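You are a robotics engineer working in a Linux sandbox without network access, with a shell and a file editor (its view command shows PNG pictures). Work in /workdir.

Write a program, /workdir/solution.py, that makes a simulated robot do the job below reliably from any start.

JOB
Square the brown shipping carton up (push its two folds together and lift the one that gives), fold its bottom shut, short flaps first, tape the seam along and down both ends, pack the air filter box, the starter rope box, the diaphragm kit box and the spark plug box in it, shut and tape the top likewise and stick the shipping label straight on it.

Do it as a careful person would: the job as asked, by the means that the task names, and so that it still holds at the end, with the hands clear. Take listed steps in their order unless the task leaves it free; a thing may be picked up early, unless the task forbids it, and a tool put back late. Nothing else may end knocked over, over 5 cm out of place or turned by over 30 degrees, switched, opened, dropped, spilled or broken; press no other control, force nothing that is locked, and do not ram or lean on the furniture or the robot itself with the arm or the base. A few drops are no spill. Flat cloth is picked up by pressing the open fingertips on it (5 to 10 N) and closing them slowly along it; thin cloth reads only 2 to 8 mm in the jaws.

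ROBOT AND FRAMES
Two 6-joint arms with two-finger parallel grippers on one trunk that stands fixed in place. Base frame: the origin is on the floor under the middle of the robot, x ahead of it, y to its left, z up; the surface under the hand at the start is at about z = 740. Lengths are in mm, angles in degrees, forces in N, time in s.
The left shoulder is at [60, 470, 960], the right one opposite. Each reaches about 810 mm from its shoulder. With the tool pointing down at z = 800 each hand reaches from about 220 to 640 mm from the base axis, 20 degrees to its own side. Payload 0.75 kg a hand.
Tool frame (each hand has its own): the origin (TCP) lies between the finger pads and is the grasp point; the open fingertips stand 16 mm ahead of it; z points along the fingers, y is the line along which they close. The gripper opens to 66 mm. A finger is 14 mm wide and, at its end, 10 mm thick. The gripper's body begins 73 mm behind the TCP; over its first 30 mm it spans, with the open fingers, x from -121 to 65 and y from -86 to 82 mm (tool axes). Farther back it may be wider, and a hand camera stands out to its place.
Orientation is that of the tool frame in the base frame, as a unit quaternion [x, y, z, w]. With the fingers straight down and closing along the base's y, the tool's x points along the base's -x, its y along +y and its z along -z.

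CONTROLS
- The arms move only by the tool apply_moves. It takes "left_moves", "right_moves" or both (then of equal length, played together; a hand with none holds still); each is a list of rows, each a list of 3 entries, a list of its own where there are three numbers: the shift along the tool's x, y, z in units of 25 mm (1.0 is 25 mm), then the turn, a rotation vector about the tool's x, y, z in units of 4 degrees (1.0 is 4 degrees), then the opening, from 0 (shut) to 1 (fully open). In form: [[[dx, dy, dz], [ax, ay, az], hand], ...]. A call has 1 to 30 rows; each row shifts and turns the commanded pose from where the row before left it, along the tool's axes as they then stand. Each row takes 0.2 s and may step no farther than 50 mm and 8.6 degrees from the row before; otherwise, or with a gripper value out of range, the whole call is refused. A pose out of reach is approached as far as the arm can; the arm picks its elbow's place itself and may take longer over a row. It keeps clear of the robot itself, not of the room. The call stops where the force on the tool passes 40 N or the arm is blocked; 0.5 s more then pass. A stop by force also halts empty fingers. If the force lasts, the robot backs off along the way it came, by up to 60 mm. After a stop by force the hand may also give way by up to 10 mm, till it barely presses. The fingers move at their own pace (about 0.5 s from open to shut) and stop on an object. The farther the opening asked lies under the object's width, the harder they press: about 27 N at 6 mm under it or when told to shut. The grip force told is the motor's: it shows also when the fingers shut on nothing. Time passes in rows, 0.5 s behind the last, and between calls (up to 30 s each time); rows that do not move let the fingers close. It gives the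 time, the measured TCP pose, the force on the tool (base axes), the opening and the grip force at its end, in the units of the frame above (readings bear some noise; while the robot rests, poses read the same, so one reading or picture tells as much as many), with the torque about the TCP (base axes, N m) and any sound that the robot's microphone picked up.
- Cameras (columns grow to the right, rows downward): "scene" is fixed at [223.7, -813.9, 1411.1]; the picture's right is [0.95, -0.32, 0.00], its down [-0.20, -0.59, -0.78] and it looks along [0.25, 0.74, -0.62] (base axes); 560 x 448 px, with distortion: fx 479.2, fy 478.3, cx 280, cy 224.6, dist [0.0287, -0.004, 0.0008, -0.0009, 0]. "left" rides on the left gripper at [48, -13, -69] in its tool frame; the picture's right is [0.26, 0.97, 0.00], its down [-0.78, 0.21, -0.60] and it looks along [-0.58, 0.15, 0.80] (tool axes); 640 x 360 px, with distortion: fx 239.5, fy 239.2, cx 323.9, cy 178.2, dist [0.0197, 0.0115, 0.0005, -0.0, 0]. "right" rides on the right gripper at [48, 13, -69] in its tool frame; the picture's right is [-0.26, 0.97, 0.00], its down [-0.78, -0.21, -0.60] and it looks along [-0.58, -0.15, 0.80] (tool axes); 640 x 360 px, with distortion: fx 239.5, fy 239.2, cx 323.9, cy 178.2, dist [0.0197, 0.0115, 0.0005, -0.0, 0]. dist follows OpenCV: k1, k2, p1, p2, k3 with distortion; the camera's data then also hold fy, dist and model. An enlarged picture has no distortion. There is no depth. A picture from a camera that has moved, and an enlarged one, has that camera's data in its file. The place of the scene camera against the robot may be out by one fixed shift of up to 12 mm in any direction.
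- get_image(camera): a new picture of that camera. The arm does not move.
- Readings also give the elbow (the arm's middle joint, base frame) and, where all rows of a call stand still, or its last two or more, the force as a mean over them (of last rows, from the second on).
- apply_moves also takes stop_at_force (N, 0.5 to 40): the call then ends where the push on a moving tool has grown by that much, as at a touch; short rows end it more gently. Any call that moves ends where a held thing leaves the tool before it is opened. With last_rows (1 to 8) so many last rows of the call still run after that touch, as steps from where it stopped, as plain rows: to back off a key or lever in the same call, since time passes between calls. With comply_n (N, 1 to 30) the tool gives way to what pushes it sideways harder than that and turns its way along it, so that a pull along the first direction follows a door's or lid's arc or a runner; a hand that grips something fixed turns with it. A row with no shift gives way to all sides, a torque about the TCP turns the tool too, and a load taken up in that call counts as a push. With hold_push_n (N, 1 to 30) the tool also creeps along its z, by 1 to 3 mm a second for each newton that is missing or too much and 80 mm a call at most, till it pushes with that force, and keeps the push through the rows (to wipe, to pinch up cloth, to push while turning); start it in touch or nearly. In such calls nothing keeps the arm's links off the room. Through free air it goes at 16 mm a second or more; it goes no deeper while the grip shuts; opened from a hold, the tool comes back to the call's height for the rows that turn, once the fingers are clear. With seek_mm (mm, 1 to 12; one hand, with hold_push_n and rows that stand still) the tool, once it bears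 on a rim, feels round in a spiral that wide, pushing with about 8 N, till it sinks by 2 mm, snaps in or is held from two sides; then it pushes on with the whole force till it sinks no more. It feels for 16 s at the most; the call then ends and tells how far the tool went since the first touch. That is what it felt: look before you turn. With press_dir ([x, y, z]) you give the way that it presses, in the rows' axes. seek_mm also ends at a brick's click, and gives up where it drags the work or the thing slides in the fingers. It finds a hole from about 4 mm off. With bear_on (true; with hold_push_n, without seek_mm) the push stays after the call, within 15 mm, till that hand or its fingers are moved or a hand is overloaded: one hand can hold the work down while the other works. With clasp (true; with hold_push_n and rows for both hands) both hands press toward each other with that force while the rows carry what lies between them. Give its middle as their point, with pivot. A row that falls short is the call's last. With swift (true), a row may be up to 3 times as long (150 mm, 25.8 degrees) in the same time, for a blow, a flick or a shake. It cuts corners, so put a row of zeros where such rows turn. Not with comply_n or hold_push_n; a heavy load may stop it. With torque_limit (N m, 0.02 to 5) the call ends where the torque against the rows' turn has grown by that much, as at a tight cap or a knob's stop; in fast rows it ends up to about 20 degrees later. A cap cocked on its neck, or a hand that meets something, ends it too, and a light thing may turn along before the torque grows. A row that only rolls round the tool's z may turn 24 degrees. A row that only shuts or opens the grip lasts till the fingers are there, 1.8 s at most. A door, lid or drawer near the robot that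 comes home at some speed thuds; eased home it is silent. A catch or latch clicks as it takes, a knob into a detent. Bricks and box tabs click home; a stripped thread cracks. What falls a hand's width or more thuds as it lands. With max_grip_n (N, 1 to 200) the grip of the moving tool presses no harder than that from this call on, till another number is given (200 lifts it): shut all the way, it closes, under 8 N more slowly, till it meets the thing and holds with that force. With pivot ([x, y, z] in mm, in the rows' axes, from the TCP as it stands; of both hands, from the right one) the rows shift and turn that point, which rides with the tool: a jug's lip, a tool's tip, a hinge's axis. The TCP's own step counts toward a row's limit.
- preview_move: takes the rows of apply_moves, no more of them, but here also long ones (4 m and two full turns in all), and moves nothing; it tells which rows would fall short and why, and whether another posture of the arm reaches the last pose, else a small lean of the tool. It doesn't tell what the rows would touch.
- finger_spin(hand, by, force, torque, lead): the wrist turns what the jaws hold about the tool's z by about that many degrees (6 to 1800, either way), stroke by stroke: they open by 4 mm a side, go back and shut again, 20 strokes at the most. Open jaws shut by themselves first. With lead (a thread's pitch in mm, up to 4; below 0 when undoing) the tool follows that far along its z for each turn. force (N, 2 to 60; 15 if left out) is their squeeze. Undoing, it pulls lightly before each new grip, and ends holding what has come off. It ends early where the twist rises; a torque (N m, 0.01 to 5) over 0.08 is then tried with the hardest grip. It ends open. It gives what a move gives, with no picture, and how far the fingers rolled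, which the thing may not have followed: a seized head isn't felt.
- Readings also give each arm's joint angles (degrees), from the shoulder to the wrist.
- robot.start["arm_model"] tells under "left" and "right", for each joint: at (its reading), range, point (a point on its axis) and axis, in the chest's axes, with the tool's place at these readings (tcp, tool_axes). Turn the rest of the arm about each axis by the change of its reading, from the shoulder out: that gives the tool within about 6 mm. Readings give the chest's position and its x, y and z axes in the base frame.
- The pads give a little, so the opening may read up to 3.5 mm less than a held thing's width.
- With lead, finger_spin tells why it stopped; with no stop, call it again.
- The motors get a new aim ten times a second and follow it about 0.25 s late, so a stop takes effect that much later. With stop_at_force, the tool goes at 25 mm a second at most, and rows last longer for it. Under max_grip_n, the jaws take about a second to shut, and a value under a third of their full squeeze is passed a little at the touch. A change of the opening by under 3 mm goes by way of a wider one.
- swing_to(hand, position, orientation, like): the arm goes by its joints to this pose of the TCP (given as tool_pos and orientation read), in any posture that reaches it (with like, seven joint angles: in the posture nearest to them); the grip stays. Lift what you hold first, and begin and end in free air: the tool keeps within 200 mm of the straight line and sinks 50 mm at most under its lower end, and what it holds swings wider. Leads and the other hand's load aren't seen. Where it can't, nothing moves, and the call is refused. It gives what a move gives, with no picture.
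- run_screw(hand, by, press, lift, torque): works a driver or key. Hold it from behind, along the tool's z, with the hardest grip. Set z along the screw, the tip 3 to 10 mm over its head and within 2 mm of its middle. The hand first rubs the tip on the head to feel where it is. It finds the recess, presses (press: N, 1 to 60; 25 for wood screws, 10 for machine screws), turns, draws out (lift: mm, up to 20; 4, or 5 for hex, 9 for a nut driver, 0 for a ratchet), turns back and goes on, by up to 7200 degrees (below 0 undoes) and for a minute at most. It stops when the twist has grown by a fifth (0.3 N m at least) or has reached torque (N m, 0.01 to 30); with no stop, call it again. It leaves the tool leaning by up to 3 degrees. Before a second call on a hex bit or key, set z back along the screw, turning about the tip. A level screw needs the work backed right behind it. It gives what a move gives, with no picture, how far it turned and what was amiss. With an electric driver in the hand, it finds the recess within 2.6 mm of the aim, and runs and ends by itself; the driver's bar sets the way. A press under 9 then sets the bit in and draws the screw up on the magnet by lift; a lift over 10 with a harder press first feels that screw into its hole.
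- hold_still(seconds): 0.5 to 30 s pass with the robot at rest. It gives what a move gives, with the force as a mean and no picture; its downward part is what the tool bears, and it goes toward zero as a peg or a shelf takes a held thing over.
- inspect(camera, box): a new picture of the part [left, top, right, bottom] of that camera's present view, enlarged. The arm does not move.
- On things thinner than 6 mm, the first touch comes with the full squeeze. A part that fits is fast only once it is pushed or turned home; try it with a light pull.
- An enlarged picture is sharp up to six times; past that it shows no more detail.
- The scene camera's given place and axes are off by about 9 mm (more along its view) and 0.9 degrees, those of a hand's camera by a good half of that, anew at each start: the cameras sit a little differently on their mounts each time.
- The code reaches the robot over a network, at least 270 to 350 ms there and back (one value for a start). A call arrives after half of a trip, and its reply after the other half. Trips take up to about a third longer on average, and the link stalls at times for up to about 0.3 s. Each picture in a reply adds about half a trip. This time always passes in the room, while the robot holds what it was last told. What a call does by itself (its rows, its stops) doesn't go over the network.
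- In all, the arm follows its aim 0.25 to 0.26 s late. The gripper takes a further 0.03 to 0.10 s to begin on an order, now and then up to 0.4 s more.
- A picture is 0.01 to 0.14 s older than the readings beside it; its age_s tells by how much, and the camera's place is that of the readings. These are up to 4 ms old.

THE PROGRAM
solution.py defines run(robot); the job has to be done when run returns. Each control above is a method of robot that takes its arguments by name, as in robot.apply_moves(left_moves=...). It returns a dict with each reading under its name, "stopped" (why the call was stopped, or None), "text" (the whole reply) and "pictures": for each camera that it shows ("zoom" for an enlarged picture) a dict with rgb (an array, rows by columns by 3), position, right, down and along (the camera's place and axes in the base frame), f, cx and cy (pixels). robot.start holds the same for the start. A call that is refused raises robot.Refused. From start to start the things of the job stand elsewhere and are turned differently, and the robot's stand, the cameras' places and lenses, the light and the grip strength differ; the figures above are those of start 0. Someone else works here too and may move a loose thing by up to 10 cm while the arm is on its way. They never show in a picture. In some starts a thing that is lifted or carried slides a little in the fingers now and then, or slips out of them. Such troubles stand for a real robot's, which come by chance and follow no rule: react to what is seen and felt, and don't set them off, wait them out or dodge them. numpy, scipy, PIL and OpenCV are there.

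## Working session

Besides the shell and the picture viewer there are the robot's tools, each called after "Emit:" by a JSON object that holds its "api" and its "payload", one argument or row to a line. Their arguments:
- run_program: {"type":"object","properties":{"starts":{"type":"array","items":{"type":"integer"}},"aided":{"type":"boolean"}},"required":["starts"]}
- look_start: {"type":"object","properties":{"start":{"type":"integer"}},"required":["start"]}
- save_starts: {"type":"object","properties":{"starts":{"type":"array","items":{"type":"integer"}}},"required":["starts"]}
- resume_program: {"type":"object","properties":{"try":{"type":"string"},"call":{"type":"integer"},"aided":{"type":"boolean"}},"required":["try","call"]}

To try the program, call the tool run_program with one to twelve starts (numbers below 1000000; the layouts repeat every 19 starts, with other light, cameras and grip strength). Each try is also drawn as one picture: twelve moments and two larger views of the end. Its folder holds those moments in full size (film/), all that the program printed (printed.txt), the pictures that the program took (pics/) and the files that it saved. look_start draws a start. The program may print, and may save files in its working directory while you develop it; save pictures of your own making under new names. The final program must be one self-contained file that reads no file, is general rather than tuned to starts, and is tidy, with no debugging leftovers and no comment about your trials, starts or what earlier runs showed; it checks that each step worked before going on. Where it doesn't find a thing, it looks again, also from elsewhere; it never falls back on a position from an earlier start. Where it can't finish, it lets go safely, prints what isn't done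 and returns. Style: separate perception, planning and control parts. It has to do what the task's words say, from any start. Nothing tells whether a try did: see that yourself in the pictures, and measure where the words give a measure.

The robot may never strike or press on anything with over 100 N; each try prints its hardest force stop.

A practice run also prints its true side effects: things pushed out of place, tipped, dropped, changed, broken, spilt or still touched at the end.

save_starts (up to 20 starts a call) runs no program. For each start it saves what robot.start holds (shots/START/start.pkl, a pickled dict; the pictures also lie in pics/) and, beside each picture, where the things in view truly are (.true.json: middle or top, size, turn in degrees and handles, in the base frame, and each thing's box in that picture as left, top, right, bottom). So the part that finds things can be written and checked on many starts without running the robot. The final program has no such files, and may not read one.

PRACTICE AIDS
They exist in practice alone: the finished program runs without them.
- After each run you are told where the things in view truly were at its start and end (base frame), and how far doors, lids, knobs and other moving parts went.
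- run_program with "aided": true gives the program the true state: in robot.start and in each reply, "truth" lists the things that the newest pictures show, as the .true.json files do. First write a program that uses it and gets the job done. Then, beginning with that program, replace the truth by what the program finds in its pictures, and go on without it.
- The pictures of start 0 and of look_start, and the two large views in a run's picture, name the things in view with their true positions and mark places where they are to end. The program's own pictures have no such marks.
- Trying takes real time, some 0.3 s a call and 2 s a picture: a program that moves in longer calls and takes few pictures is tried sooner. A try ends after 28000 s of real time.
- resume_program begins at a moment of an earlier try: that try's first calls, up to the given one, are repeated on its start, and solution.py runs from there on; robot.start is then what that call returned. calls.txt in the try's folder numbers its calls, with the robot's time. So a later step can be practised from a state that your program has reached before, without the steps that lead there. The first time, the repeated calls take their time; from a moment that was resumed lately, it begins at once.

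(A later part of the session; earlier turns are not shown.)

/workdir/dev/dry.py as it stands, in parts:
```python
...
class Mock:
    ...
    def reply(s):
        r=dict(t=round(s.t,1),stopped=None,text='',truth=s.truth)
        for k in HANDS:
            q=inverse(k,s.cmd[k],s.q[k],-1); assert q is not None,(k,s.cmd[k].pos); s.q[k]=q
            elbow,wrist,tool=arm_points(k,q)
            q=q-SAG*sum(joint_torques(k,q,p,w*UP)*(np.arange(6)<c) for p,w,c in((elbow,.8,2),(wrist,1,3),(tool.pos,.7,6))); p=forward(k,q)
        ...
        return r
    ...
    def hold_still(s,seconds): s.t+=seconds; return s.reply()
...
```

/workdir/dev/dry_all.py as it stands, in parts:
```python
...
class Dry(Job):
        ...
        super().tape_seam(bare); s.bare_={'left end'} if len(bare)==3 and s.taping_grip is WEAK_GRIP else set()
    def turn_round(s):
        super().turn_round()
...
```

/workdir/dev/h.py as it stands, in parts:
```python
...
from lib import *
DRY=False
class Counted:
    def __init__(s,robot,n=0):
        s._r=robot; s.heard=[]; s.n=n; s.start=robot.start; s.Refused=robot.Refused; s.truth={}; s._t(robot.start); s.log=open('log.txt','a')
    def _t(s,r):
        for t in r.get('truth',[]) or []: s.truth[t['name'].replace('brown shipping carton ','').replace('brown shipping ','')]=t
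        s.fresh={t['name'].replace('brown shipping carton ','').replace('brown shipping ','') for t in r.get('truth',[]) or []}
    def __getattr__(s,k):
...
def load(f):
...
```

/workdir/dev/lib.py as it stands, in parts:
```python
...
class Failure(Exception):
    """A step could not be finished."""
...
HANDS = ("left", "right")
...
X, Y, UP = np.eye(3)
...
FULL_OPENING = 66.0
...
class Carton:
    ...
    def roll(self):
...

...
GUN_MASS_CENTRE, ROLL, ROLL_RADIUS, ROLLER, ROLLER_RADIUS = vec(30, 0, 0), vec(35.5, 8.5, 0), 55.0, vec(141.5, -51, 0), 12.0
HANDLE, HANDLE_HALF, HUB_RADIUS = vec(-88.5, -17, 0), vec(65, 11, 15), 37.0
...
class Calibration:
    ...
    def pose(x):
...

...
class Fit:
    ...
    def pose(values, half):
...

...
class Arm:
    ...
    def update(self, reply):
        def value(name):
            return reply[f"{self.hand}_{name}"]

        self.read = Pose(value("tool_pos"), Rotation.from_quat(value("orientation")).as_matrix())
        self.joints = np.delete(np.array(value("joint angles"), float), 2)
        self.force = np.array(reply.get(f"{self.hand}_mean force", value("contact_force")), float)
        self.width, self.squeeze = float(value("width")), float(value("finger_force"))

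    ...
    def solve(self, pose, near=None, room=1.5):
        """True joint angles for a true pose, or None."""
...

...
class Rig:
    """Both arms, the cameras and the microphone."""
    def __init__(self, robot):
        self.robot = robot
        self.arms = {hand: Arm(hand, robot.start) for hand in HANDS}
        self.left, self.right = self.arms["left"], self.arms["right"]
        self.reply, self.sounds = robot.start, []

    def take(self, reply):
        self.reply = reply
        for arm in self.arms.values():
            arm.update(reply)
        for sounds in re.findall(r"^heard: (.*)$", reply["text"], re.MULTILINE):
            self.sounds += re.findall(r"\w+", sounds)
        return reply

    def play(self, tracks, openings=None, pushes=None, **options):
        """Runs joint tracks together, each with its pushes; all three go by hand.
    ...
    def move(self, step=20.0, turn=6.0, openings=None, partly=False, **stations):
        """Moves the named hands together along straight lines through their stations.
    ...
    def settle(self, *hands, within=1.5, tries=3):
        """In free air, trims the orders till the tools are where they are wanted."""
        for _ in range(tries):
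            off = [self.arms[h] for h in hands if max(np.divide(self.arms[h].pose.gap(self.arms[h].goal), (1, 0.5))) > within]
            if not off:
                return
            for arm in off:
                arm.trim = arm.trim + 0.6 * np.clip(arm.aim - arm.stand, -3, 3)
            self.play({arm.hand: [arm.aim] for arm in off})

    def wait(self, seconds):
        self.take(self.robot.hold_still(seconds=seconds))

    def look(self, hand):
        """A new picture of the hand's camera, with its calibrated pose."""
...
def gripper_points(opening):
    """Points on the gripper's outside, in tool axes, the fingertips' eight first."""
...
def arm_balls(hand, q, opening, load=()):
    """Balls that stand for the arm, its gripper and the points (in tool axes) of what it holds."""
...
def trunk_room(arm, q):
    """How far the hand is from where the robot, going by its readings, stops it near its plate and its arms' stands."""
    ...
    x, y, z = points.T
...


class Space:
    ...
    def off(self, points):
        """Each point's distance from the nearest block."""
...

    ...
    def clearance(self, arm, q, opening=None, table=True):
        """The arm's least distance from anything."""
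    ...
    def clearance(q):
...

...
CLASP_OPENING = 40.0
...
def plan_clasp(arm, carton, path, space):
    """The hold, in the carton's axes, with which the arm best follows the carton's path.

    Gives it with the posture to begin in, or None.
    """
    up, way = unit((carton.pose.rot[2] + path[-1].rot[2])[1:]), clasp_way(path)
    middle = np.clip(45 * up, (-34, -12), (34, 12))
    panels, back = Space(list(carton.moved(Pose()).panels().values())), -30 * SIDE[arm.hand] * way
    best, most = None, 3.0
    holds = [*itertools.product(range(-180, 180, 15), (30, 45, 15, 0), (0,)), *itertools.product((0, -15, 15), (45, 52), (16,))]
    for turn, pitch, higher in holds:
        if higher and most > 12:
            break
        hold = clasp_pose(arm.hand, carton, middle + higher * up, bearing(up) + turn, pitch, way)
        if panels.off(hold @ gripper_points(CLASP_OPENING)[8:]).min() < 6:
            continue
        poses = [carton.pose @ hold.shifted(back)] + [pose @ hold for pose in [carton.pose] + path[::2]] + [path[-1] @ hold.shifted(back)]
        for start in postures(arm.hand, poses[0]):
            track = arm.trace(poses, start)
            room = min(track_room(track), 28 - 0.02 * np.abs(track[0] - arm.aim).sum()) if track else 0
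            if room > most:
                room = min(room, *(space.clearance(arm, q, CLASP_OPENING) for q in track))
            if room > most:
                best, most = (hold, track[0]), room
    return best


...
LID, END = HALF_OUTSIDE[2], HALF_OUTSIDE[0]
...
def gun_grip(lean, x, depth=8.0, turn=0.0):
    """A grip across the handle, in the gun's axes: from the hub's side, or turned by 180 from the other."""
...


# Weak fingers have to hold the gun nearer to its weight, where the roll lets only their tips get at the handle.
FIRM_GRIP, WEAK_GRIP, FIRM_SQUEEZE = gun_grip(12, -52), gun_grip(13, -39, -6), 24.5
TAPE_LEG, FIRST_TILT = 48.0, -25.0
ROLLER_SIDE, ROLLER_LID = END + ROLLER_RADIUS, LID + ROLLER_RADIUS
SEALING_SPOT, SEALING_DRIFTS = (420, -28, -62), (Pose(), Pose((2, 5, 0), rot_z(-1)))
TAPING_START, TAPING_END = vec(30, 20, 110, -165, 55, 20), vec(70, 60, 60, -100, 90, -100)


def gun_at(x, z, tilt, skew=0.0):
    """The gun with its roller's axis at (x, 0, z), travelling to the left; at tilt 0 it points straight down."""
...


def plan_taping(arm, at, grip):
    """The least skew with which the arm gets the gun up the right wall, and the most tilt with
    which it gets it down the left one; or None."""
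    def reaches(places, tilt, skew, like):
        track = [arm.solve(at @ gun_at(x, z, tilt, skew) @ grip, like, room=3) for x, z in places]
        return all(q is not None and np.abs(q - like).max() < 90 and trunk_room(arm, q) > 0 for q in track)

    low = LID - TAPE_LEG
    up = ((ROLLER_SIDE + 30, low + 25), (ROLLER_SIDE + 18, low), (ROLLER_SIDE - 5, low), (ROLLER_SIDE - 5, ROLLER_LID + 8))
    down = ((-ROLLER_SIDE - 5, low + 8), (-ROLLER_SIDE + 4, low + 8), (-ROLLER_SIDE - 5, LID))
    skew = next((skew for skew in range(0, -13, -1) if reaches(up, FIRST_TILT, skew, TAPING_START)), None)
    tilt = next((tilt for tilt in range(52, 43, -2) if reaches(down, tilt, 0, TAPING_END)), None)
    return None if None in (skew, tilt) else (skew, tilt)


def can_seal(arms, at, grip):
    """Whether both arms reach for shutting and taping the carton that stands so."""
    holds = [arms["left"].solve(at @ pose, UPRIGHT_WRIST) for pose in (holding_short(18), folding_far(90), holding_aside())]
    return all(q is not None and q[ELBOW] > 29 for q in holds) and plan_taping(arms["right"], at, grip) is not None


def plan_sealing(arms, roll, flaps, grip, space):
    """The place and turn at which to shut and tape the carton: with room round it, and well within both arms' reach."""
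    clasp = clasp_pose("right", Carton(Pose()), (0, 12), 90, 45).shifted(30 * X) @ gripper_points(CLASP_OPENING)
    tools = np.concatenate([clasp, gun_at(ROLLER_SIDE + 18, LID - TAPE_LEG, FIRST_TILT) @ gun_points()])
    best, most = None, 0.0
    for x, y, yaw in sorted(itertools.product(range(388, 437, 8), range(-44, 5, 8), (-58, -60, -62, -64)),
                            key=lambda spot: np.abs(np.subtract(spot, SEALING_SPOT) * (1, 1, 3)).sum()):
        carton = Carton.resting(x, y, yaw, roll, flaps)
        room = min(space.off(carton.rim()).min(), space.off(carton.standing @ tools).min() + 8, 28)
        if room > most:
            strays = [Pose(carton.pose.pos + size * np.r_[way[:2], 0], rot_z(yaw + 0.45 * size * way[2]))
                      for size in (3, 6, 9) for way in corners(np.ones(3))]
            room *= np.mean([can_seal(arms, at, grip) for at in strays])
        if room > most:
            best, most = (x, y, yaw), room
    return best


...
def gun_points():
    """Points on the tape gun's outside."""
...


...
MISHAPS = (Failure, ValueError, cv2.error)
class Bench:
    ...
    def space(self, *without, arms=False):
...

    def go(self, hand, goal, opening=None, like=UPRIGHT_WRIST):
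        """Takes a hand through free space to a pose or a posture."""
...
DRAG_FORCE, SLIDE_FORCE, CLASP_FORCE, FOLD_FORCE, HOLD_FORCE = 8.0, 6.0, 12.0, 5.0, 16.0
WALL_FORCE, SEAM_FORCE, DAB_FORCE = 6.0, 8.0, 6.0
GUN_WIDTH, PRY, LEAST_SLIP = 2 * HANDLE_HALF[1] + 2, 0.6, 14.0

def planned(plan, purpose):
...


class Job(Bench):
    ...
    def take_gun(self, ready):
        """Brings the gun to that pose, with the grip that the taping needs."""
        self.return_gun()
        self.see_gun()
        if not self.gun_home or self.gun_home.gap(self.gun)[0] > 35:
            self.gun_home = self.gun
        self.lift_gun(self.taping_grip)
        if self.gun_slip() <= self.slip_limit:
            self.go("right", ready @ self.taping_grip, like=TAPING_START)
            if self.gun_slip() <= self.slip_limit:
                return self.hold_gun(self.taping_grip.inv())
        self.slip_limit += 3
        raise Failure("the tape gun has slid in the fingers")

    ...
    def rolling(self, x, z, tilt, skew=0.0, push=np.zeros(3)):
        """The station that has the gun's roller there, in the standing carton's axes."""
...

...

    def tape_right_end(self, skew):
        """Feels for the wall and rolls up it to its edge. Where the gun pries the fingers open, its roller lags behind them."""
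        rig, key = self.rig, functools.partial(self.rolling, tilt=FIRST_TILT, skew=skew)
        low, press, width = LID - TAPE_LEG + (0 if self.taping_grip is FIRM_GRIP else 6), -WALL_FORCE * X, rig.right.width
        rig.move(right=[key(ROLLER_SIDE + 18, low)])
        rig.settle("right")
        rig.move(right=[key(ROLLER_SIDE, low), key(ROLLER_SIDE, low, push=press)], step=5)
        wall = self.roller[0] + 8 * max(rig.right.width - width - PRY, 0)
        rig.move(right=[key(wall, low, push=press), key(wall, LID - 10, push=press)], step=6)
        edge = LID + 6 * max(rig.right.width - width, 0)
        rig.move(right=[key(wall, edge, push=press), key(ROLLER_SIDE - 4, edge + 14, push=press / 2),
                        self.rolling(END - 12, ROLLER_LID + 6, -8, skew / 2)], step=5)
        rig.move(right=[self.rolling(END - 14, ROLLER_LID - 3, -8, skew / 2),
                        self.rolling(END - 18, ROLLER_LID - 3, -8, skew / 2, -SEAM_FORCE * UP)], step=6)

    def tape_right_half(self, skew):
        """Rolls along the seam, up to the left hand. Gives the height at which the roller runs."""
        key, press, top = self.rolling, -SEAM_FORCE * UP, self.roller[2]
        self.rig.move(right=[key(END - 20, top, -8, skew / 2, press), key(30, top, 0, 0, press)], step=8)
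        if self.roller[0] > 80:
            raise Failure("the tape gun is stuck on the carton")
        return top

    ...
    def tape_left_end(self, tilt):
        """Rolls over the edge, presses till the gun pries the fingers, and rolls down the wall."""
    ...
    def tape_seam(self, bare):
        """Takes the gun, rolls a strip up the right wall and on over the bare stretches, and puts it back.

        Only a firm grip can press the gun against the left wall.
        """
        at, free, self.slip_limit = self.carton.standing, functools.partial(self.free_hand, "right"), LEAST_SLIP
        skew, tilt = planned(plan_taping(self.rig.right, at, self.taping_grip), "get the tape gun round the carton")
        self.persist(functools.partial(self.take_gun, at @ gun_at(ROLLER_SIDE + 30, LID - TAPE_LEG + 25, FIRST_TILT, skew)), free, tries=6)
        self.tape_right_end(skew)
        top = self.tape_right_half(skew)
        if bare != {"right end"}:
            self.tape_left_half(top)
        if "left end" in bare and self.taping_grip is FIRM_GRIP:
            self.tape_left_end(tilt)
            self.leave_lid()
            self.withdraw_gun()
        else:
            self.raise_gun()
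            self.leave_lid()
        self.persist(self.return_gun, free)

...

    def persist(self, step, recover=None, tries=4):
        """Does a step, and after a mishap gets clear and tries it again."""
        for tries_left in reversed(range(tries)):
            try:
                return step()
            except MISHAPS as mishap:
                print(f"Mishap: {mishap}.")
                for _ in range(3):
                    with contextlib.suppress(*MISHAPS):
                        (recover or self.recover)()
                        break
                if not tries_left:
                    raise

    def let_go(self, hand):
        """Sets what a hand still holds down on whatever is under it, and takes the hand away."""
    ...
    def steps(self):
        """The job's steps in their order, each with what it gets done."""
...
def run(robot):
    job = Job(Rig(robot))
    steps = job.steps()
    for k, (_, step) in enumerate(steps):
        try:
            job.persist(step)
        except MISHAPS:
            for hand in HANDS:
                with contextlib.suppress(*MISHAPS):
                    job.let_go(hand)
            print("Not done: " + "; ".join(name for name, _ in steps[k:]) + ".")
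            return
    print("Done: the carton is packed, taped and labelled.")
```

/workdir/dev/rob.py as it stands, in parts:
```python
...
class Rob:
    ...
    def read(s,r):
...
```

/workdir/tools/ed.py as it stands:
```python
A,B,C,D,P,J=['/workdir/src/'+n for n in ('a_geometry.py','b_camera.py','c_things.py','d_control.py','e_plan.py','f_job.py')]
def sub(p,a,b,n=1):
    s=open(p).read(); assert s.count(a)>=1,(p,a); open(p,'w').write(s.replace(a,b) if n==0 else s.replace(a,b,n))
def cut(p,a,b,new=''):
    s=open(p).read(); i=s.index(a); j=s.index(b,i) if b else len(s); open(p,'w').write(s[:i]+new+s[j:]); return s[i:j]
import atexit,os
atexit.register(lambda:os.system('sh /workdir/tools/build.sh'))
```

```bash
cd /workdir; PYTHONPATH=tools python3 - <<'E'
from ed import *
sub(P,'''# Weak fingers have to hold the gun nearer to its weight, where the roll lets only their tips get at the handle.
FIRM_GRIP, WEAK_GRIP, FIRM_SQUEEZE = gun_grip(12, -52), gun_grip(13, -39, -6), 24.5
TAPE_LEG, FIRST_TILT = 48.0, -25.0
ROLLER_SIDE, ROLLER_LID = END + ROLLER_RADIUS, LID + ROLLER_RADIUS
''','''# Weak fingers have to hold the gun nearer to its weight, where the roll lets only their tips get at the handle.
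# They can only press along the handle, so at the right wall they tilt the gun further.
FIRM_GRIP, WEAK_GRIP, FIRM_SQUEEZE = gun_grip(12, -52), gun_grip(13, -39, -6), 24.5
PLAIN_TILT, STEEP_TILTS = -25.0, (-52.0, -46.0, -40.0, -33.0)
ROLLER_SIDE, ROLLER_LID, TAPE_LEG = END + ROLLER_RADIUS, LID + ROLLER_RADIUS, 48.0
STRIP_START = LID - TAPE_LEG + 5
BEFORE_WALL = (ROLLER_SIDE + 30, STRIP_START + 20), (ROLLER_SIDE + 18, STRIP_START)
''')
cut(P,'def plan_taping(arm, at, grip):','def can_seal','''def wall_tilts(at, grip, space):
    """The tilts at which the gun may roll up the right wall, the best first."""
    tools = np.concatenate([gun_points(), grip @ gripper_points(2 * HANDLE_HALF[1])])
    steep = [tilt for tilt in (() if grip is FIRM_GRIP else STEEP_TILTS)
             if all(space.off(at @ gun_at(ROLLER_SIDE + off, STRIP_START, tilt) @ tools).min() > 2 for off in (0, 18))]
    return [*steep, PLAIN_TILT]


def plan_taping(arm, at, grip, tilts=(PLAIN_TILT,)):
    """The first of the tilts and the least skew with which the arm gets the gun up the right wall,
    and the most tilt with which it gets it down the left one; or None."""
    def reaches(places, like, tilt, skew):
        track = [arm.solve(at @ gun_at(x, z, tilt, skew) @ grip, like, room=3) for x, z in places]
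        return all(q is not None and np.abs(q - like).max() < 90 and trunk_room(arm, q) > 0 for q in track)

    up = (*BEFORE_WALL, (ROLLER_SIDE - 5, STRIP_START - 4), (ROLLER_SIDE - 5, ROLLER_LID + 8))
    down = ((-ROLLER_SIDE - 5, LID - TAPE_LEG + 8), (-ROLLER_SIDE + 4, LID - TAPE_LEG + 8), (-ROLLER_SIDE - 5, LID))
    first = next((way for way in itertools.product(tilts, range(0, -13, -1)) if reaches(up, TAPING_START, *way)), None)
    last = next((tilt for tilt in range(52, 43, -2) if reaches(down, TAPING_END, tilt, 0)), None)
    return first and last and (*first, last)


''')
sub(P,'gun_at(ROLLER_SIDE + 18, LID - TAPE_LEG, FIRST_TILT) @ gun_points()','gun_at(*BEFORE_WALL[1], PLAIN_TILT) @ gun_points()')
sub(J,'WALL_FORCE, SEAM_FORCE, DAB_FORCE = 6.0, 8.0, 6.0','FIRM_WALL_FORCES, WEAK_WALL_FORCES, SEAM_FORCE, DAB_FORCE = (6, 7.5, 9), (3, 4, 5, 6, 7, 8), 8.0, 6.0')
sub(J,'GUN_WIDTH, PRY, LEAST_SLIP = 2 * HANDLE_HALF[1] + 2, 0.6, 14.0','GUN_WIDTH, PRY, MOST_PRY, LEAST_SLIP = 2 * HANDLE_HALF[1] + 2, 0.6, 2.0, 14.0')
cut(J,'    def tape_right_end(self, skew):','    def tape_right_half','''    def start_strip(self, tilt, skew):
        """Takes the gun and presses it on the right wall, harder and harder, till tape is heard to come off its roll.

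        Gives that push, and the fingers' opening before it. A gun that hangs canted lays no tape.
        """
        rig, arm, key = self.rig, self.rig.right, functools.partial(self.rolling, tilt=tilt, skew=skew)
        self.take_gun(key(*BEFORE_WALL[0])[0])
        rig.move(right=[key(*BEFORE_WALL[1])])
        rig.settle("right")
        width, rig.sounds = arm.width, []
        rig.move(right=[key(ROLLER_SIDE, STRIP_START)], step=5)
        for force in FIRM_WALL_FORCES if self.taping_grip is FIRM_GRIP else WEAK_WALL_FORCES:
            rig.move(right=[key(ROLLER_SIDE, STRIP_START, push=-force * X)])
            if "rip" in rig.sounds:
                return -force * X, width
            if arm.width > width + MOST_PRY:
                break
        rig.move(right=[key(*place) for place in BEFORE_WALL[::-1]], step=8)
        raise Failure("the tape does not take on the wall")

    def tape_right_end(self, tilt, skew, press, width):
        """Rolls up the wall and over its edge. Where the gun pries the fingers open, its roller lags behind them."""
        rig, key = self.rig, functools.partial(self.rolling, tilt=tilt, skew=skew)

        def edge():
            return LID + (6 + (PLAIN_TILT - tilt) / 9) * max(rig.right.width - width, 0)

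        rig.move(right=[key(ROLLER_SIDE, edge() - 10, push=press)], step=6)
        rig.move(right=[key(ROLLER_SIDE, edge(), push=press), key(ROLLER_SIDE - 4, edge() + 14, push=press / 2),
                        self.rolling(END - 12, ROLLER_LID + 6, -8, skew / 2)], step=5)
        rig.move(right=[self.rolling(END - 14, ROLLER_LID - 3, -8, skew / 2),
                        self.rolling(END - 18, ROLLER_LID - 3, -8, skew / 2, -SEAM_FORCE * UP)], step=6)

''')
sub(J,'''        skew, tilt = planned(plan_taping(self.rig.right, at, self.taping_grip), "get the tape gun round the carton")
        self.persist(functools.partial(self.take_gun, at @ gun_at(ROLLER_SIDE + 30, LID - TAPE_LEG + 25, FIRST_TILT, skew)), free, tries=6)
        self.tape_right_end(skew)
''','''        tilts = wall_tilts(at, self.taping_grip, self.space("carton", "gun"))
        first_tilt, skew, last_tilt = planned(plan_taping(self.rig.right, at, self.taping_grip, tilts), "get the tape gun round the carton")
        self.tape_right_end(first_tilt, skew, *self.persist(functools.partial(self.start_strip, first_tilt, skew), free))
''')
sub(J,'self.tape_left_end(tilt)','self.tape_left_end(last_tilt)')
sub(J,'''        """Brings the gun to that pose, with the grip that the taping needs."""''','''        """Takes the gun with the grip that the taping needs, and brings the hand to that pose."""''')
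sub(J,'self.go("right", ready @ self.taping_grip, like=TAPING_START)','self.go("right", ready, like=TAPING_START)')
sub(J,'recover=None, tries=4','recover=None, tries=6')
E
cd dev; cat > t_trunk.py <<'E'
from h import *
d=pickle.load(open('/workdir/runs/079_start97/ck_s11.pkl','rb')); arm=d['rig'].right
for q in ([74,35,113,90,-50,-90],[74,34,114,89,-50,-90]):
    q=np.array(q,float)
    pts,r=(p[:-13] for p in arm_balls('right',q,FULL_OPENING)); print(trunk_room(arm,q+arm.calibration.joint_zero), arm.calibration.joint_zero)
    P=arm_balls('right',q,FULL_OPENING); print(np.c_[P[0],P[1]][np.argsort(P[0][:,0]-P[1])[:30]][[0,1,2,3,10,11,12,13,14,15,16,17,18,19,20,21,22]].astype(int).tolist())
T=pickle.load(open('trunk.pkl','rb')); print(type(T),len(T),T[0] if isinstance(T,list) else '')
E
python3 t_trunk.py; cat t_tr3.py | head -30
```

```text
12.241234039027376 [ 1.8  0.5 -0.4 -2.1 -2.5 -1.6]
[[60, -470, 960, 40], [68, -439, 990, 40], [77, -409, 1020, 40], [86, -379, 1050, 40], [137, -200, 1076, 40], [142, -181, 1044, 40], [148, -162, 1012, 40], [153, -143, 980, 40], [159, -124, 949, 40], [164, -104, 917, 40], [188, -101, 901, 40], [211, -98, 886, 40], [235, -95, 871, 40], [201, -64, 795, 0], [211, -26, 819, 0], [215, -29, 910, 0], [220, -131, 804, 0]]
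11.694695553419933 [ 1.8  0.5 -0.4 -2.1 -2.5 -1.6]
[[60, -470, 960, 40], [68, -440, 990, 40], [77, -410, 1021, 40], [85, -380, 1052, 40], [136, -204, 1080, 40], [141, -184, 1048, 40], [147, -165, 1016, 40], [152, -146, 984, 40], [158, -127, 952, 40], [163, -108, 921, 40], [187, -104, 905, 40], [210, -101, 890, 40], [234, -97, 875, 40], [200, -67, 799, 0], [210, -29, 823, 0], [213, -31, 914, 0], [220, -134, 808, 0]]
<class 'list'> 606 ('right', <lib.Pose object at 0x7f03a1e07830>, array([ 52.6,  28.6, 116.3,  15. ,  56. ,  78.7]), 1)
from h import *
D=pickle.load(open('trunk.pkl','rb')); hit=np.array([d[3] for d in D])>0
B=[arm_balls(d[0],d[2],66) for d in D]; n=len(gripper_points(66))+4+2
Pn=np.array([b[0][:n] for b in B]); rad=B[0][1][:n]
def room(x):
    p=Pn; o=np.stack([p[...,0]-x[0],p[...,2]-x[1]],-1); a=np.linalg.norm(np.maximum(o,0),axis=-1)+np.minimum(o.max(-1),0)
    o=np.stack([np.hypot(p[...,0]-60,np.abs(p[...,1])-470)-x[2],p[...,2]-x[3]],-1); b=np.linalg.norm(np.maximum(o,0),axis=-1)+np.minimum(o.max(-1),0)
    return (np.minimum(a,b)-np.where(rad>0,x[4],0)).min(1)
for s in ((175,840,130,1000,35),(175,840,160,900,35)):
    f=least_squares(lambda x:np.where(hit,room(x),np.minimum(room(x),0)),vec(*s),loss='soft_l1',f_scale=6); x=f.x; print(x); r=room(x)
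    print(np.percentile(r[hit],(0,1,5,25,50,75,90,95,99,100)),np.sort(r[~hit])[:6])
for i in np.argsort(-r*hit)[:12]: print(D[i][0],D[i][1].pos,D[i][1].rot[:,2],D[i][1].rot[:,0],r[i].round(),D[i][2].round())
```

```bash
cd /workdir; PYTHONPATH=tools python3 - <<'E'
from ed import *
sub(P,'room = min(room, *(space.clearance(arm, q, CLASP_OPENING) for q in track))','room = min(room, *(min(space.clearance(arm, q, CLASP_OPENING), trunk_room(arm, q) / 2) for q in track))')
sub(D,'''        """In free air, trims the orders till the tools are where they are wanted."""''','''        """In free air, trims the orders till the tools are where they are wanted, or as near as the robot lets them."""''')
sub(D,'''            self.play({arm.hand: [arm.aim] for arm in off})
''','''            try:
                self.play({arm.hand: [arm.aim] for arm in off})
            except Stopped as stop:
                if "robot's body" not in str(stop):
                    raise
''')
sub(D,'''        self.force = np.array(reply.get(f"{self.hand}_mean force", value("contact_force")), float)
''','')
sub(D,'''        self.reply, self.sounds = robot.start, []
''','''        self.sounds = []
''')
sub(D,'''        self.reply = reply
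''','')
sub(D,'''    def wait(self, seconds):
        self.take(self.robot.hold_still(seconds=seconds))

''','')
E
cd dev; python3 - <<'E'
import re
s=open('h.py').read()
if 'Rig.wait' not in s:
    s=s.replace('DRY=False\n','''DRY=False
_take,_init=Rig.take,Rig.__init__
def _t(s,r): s.reply=r; return _take(s,r)
def _i(s,rb): _init(s,rb); s.reply=rb.start
Rig.take,Rig.__init__=_t,_i
Rig.wait=lambda s,sec: s.take(s.robot.hold_still(seconds=sec))
''',1)
    open('h.py','w').write(s)
E
grep -n "def heard" -A3 h.py; sed -n 1,30p dry.py; sed -n 60,90p dry_all.py; python3 -m pyflakes lib.py 2>&1 | head; awk 'length>140' lib.py | wc -l;  awk 'length>130' lib.py | wc -l
```

```text
95:def heard(rig):
96-    h,rig.robot.heard=rig.robot.heard,[]; return ' '.join(h)
97-def cal14():
98-    d=pickle.load(open('/workdir/runs/056_start14/ck_lspot.pkl','rb')); C={h:d['rig'].arms[h].calibration for h in HANDS}; V={}
"""kinematic dry run: python3 dry.py RUNDIR CKNAME"""
import sys,os,runpy,collections
from h import *
import h
class Mock:
    class Refused(Exception): pass
    def __init__(s,rig,t,truth):
        s.cmd={k:rig.arms[k].ordered for k in HANDS}; s.q={k:rig.arms[k].joints for k in HANDS}; s.w={k:rig.arms[k].width for k in HANDS}; s.t=t
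        s.pic=pickle.load(open('/workdir/shots/14/start.pkl','rb'))['pictures']; s.truth=list(truth.values()); s.start=s.reply()
        for k in HANDS: s.start[k+'_tool_pos']=rig.arms[k].read.pos.tolist()
    def reply(s):
        r=dict(t=round(s.t,1),stopped=None,text='',truth=s.truth)
        for k in HANDS:
            q=inverse(k,s.cmd[k],s.q[k],-1); assert q is not None,(k,s.cmd[k].pos); s.q[k]=q
            elbow,wrist,tool=arm_points(k,q)
            q=q-SAG*sum(joint_torques(k,q,p,w*UP)*(np.arange(6)<c) for p,w,c in((elbow,.8,2),(wrist,1,3),(tool.pos,.7,6))); p=forward(k,q)
            r.update({k+'_tool_pos':p.pos.round(1).tolist(),k+'_orientation':Rotation.from_matrix(p.rot).as_quat(),k+'_joint angles':np.insert(q,2,0),k+'_contact_force':[0,0,0],k+'_moment':[0,0,0],k+'_width':s.w[k],k+'_finger_force':0})
        return r
    def apply_moves(s,**kw):
        for k in HANDS:
            for d,a,g in kw.get(k+'_moves',[]): s.cmd[k]=s.cmd[k]@Pose(np.array(d)*25,rot_of(np.array(a)*4)); s.w[k]=g*66; s.reply()
        s.t+=.8+.2*max(len(kw.get(k+'_moves',[])) for k in HANDS); return s.reply()
    def swing_to(s,hand,position,orientation,like): s.cmd[hand]=Pose(position,Rotation.from_quat(orientation).as_matrix()); s.q[hand]=np.delete(like,2); s.t+=1.5; return s.reply()
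    def hold_still(s,seconds): s.t+=seconds; return s.reply()
    def preview_move(s,**kw): return dict(text='')
    def get_image(s,camera): return dict(pictures={camera:s.pic[camera]},truth=s.truth)
    def inspect(s,camera,box): return s.get_image(camera)
run,name=sys.argv[1:3]; d=pickle.load(open(f'/workdir/runs/{run}/ck_{name}.pkl','rb'))
w='/tmp/dry/000_'+run.split('_')[1]; os.makedirs(w,exist_ok=True); os.chdir(w); h.DRY=True; STIFFNESS[:]=1e6
m=Mock(d['rig'],d['t'],d['truth']); runpy.run_path('/workdir/solution.py')['run'](m); print('dry ok, t',round(m.t-d['t']),'call',d['n'])
        if not r: s.o.append(f'nocarry{a}')
        return r
class Rb: pass
_play=Rig.play
def play(rig,tracks,*a,**k):
    names=[f.name for f in traceback.extract_stack() if hasattr(Job,f.name) and f.name not in('go','search','rest','look_at')]; who=(names or ['-'])[-1]
    if job.table and 'go' not in [f.name for f in traceback.extract_stack()]:
        B={'board':job.board,'gun':job.gun_blocks(),'feeder':[(job.label@Pose(FEEDER),FEEDER_HALF),(job.label,LABEL_HALF)],'box':list(job.boxes.values())}
        for n,b in B.items():
            if not b or (n,who) in(('gun','lift_gun'),('gun','put_gun_down'),('feeder','peel_label'),('box','take_box'),('box','put_box_down'),("box","drag_box"),("box","shove_box"),("box","fetch_box")): continue
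            sp=Space(b)
            for h,t in tracks.items():
                arm=rig.arms[h]; c=min((sp.off(p)-r).min() for p,r in(arm_balls(h,q,arm.opening,arm.load) for q in t))
                if c<15: job.near[f'{who}/{n}/{h[0]}']=min(c,job.near.get(f'{who}/{n}/{h[0]}',99))
    return _play(rig,tracks,*a,**k)
Rig.play=play
for k in map(int,sys.argv[2:]):
    Rb.start=pickle.load(open(f'/workdir/shots/{k}/start.pkl','rb')); m=Mock(Rig(Rb),0,{}); job=Dry(Rig(m)); job.T=things(k); job.o=[]; job.near={}; t=time.time()
    for name,step in job.steps()[:int(sys.argv[1])+1]:
        try: step()
        except Failure as e: job.o.append(f'FAIL {name}: {e} @'+'>'.join(f.name for f in traceback.extract_tb(e.__traceback__)[1:])); break
    print(k,f't{m.t:.0f} c{time.time()-t:.0f}',*job.o,*[f'{a}={b:.0f}' for a,b in job.near.items()],flush=True)
python3.13: No module named pyflakes
15
52
```

```bash
cd /workdir/dev; sed -i "s/stopped=None,text=''/stopped=None,text='heard: rip'/" dry.py; python3 - <<'E'
s=open('dry_all.py').read()
if 'def start_strip' not in s:
    s=s.replace("    def turn_round(s):","    def start_strip(s,t,k): s.o.append(f'tilt{t}/{k}'); return super().start_strip(t,k)\n    def turn_round(s):",1); open('dry_all.py','w').write(s)
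E
(G=1 timeout 560 python3 dry_all.py 99 16 4 > /tmp/d1.txt 2>&1 &) ; G=1 timeout 560 python3 dry_all.py 99 3 14 > /tmp/d2.txt 2>&1; sleep 20; cat /tmp/d1.txt /tmp/d2.txt | sed -E 's/nocarry\([^)]*\) ?/nc /g' | cut -c1-900
```

```text
16 t1487 c215 air spa dia dragl sta[609  53][503 198] sta tilt-52.0/-5 tilt-52.0/-5 tilt-52.0/-6 nc nc nc nc nc nc nc nc nc nc nc nc nc nc nc nc nc nc nc nc nc nc nc nc tilt-52.0/-6
4 t1476 c227 dia air dragl spa[634 227][539 273] spa slide[-32   0] dragr sta[595 -95][560  35] sta tilt-52.0/-5 tilt-52.0/-5 tilt-52.0/-3 nc nc nc nc nc nc nc nc nc nc nc nc nc nc nc nc nc nc nc nc nc nc nc nc tilt-52.0/-3 carry/feeder/r=11 start_strip/feeder/r=8 tape_right_end/feeder/r=14
3 t1588 c339 air sta spa dragl dia[494  47][441 119] dia slide[ 60 150] nc , np.float64(-28.0), np.float64(-62.0), 180) tilt-52.0/-5 tilt-52.0/-5 tilt-25.0/-4 nc nc nc nc nc nc nc nc nc nc nc nc nc nc nc nc nc nc nc nc nc nc nc nc nc nc nc nc nc nc nc nc nc nc nc nc nc nc nc nc nc nc nc nc nc nc nc nc tilt-25.0/-4 slide_flat/feeder/r=14 carry/board/l=4 carry/feeder/r=13 carry/board/r=2 shut_short_flaps/feeder/r=13 start_strip/feeder/r=4 tape_right_end/feeder/r=10
14 t1502 c183 spa sta dragl dia[615 103][541 283] dia slide[-30   0] tilt-52.0/-5 tilt-52.0/-5 tilt-52.0/-3 nc nc nc nc nc nc nc nc nc nc nc nc nc nc nc nc nc nc nc nc nc nc nc nc nc nc nc nc nc nc nc nc nc nc nc nc nc tilt-52.0/-3 press_folds/box/l=12 bend_past_square/box/l=14 carry/feeder/r=13
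```

```bash
cd /workdir; python3 - <<'E'
import ast,re,collections
s=open('dev/lib.py').read(); t=ast.parse(s)
words=collections.Counter(re.findall(r'[A-Za-z_]\w*',s))
names=set()
for n in ast.walk(t):
    if isinstance(n,(ast.FunctionDef,ast.ClassDef)): names.add(n.name)
    if isinstance(n,ast.Name) and isinstance(n.ctx,ast.Store): names.add(n.id)
    if isinstance(n,ast.Attribute) and isinstance(n.ctx,ast.Store): names.add(n.attr)
    if isinstance(n,ast.alias): names.add((n.asname or n.name).split('.')[-1])
print([n for n in names if words[n]<2])
# locals assigned but unused, unused args
for f in ast.walk(t):
    if isinstance(f,ast.FunctionDef):
        st={n.id for n in ast.walk(f) if isinstance(n,ast.Name) and isinstance(n.ctx,ast.Store)}|{a.arg for a in f.args.args}
        ld={n.id for n in ast.walk(f) if isinstance(n,ast.Name) and isinstance(n.ctx,ast.Load)}
        u=st-ld-{'_','self','cls'}
        if u: print(f.name,u)
E
grep -n ".\{141,\}" src/*.py | cut -c1-230; sed -n 1,32p src/a_geometry.py; grep -n "print(\|open(\|pickle\|truth" dev/lib.py
```

```text
['__matmul__', 'run']
src/a_geometry.py:298:        square = np.concatenate([np.linspace(a, b, 7) for a, b in (((-1, -1), (1, -1)), ((-1, 1), (1, 1)), ((-1, -1), (-1, 1)), ((1, -1), (1, 1)))])
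src/a_geometry.py:310:        return Carton(self.pose @ Pose(rot=rot_z(180)), self.corner, {(other[wall], end): angle for (wall, end), angle in self.flaps.items()})
src/c_things.py:65:                return np.concatenate([((view.project(blends @ points) - found) * normals).sum(1) for view, blends, found, normals in matches])
src/c_things.py:95:    return max((fit for fit in fits if fit.seen > seen and fit.met > met and fit.doubt[:3].max() < 6), key=lambda fit: fit.met, default=None)
src/c_things.py:204:    fit = best_fit([Fit([(view, view.masks["red"]) for view in views], lambda values: [on_table(*values) @ rest @ part for part in (handle, hub)[:count]],
src/e_plan.py:519:        if track and track_room(track) > 10 and min(q[ELBOW] for q in track) > 36 and min(space.clearance(arm, q, opening) for q in track) > 0:
src/e_plan.py:593:        grip = tip_at(rot_z(turned) @ vec(GRIP_SHIFT * sind(90 + 3 * lean), 0, half[2] - GRIP_DEPTH), rot_z(turned) @ rot_y(lean) @ POINTING_DOWN)
src/f_job.py:281:        stretches = [(hand, functools.partial(dragging, steady=steady), FULL_REACH, self.drag_box) for steady in (1.4, 1.0, 0.5) for hand in HANDS]
src/f_job.py:282:        for without, (hand, touching, reach, stroke) in (way for these in (means, stretches) for way in itertools.product(((), ("flat",)), these)):
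src/f_job.py:317:        keep_free = [(place @ BRACING_LANE[0], BRACING_LANE[1])] + [(pose @ FLAT_BLOCK[0], FLAT_BLOCK[1] + 12) for pose in (self.flat, place)]
src/f_job.py:322:            if distances[name] > DRAG_REACH + 20 and place.pos[0] < self.flat.pos[0] - 20 and flat_passes(self.flat, place, self.space("flat")):
src/f_job.py:428:        change = self.press_folds(front, (0, force, 3, 0, 0), (12, force, 4, 0, 0), (16, 14, 5, 0, 0), (20, 14, 5, 0, 0), lean=lean, step=7) - span
src/f_job.py:440:            return (corner, np.interp(corner, (20, 32, 44, 56, 100, 135), (12, 8, 5, 4, 5, 7)), np.interp(corner, (20, 32, 44, 56), (5, 4, 2, 0)),
src/f_job.py:578:            rig.move(left=[at @ holding_short(-20), at @ holding_short(-70).shifted(-40 * X), at @ holding_short(-100).shifted(-90 * X)], step=15)
src/f_job.py:671:                self.put_gun_down(*planned(plan_standing(arm, self.gun_in_hand, self.gun_home, self.space(arms=True)), "stand the tape gun up"))
"""Squares up, tapes, packs, shuts and labels a shipping carton with two arms.

Parts: geometry and kinematics, perception, control, planning, and the job's steps.
Lengths are in mm, angles in degrees, forces in N; places are in the base frame.
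"""
import contextlib
import functools
import itertools
import re

import cv2
import numpy as np
from scipy.ndimage import map_coordinates
from scipy.optimize import least_squares
from scipy.spatial.distance import cdist
from scipy.spatial.transform import Rotation


class Failure(Exception):
    """A step could not be finished."""


# ======================================================================================
# Geometry and kinematics
# ======================================================================================

TABLE = 740.0
HANDS = ("left", "right")
SIDE = {"left": 1, "right": -1}
X, Y, UP = np.eye(3)
POINTING_DOWN = np.diag([-1.0, 1.0, -1.0])
JOINT_RANGE = np.array([[-175, 175], [-104, 70], [2, 178], [-175, 175], [-105, 126], [-175, 175]], float)
142:def footprint(pose, half):
768:def with_pale_print(view, blob):
787:            for blob in (with_pale_print(view, patch), patch):
1921:            if table.all_in(free, footprint(pose, half)) and space.off(footprint(pose, half)).min() > 26:
1953:    rim = footprint(Pose((*pose.pos[:2], TABLE + 4), pose.rot), half)
2350:            if hinders or zones.off(footprint(pose, half)).min() < 2:
3000:                print(f"Mishap: {mishap}.")
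3046:            print("Not done: " + "; ".join(name for name, _ in steps[k:]) + ".")
3048:    print("Done: the carton is packed, taped and labelled.")
```

```bash
cd /workdir; PYTHONPATH=tools python3 - <<'E'
from ed import *
sub(J,'''        except MISHAPS:
            for hand in HANDS:
                with contextlib.suppress(*MISHAPS):
                    job.let_go(hand)
            print("Not done: " + "; ".join(name for name, _ in steps[k:]) + ".")''','''        except Exception as cause:
            for hand in HANDS:
                with contextlib.suppress(*MISHAPS):
                    job.let_go(hand)
            print(f"Not done ({cause}): " + "; ".join(name for name, _ in steps[k:]) + ".")''')
E
cp dev/lib.py solution.py; python3 -c "import ast;ast.parse(open('solution.py').read())"; mkdir -p dev/finals; cp solution.py dev/finals/v1.py
```

```text
(no output)
```

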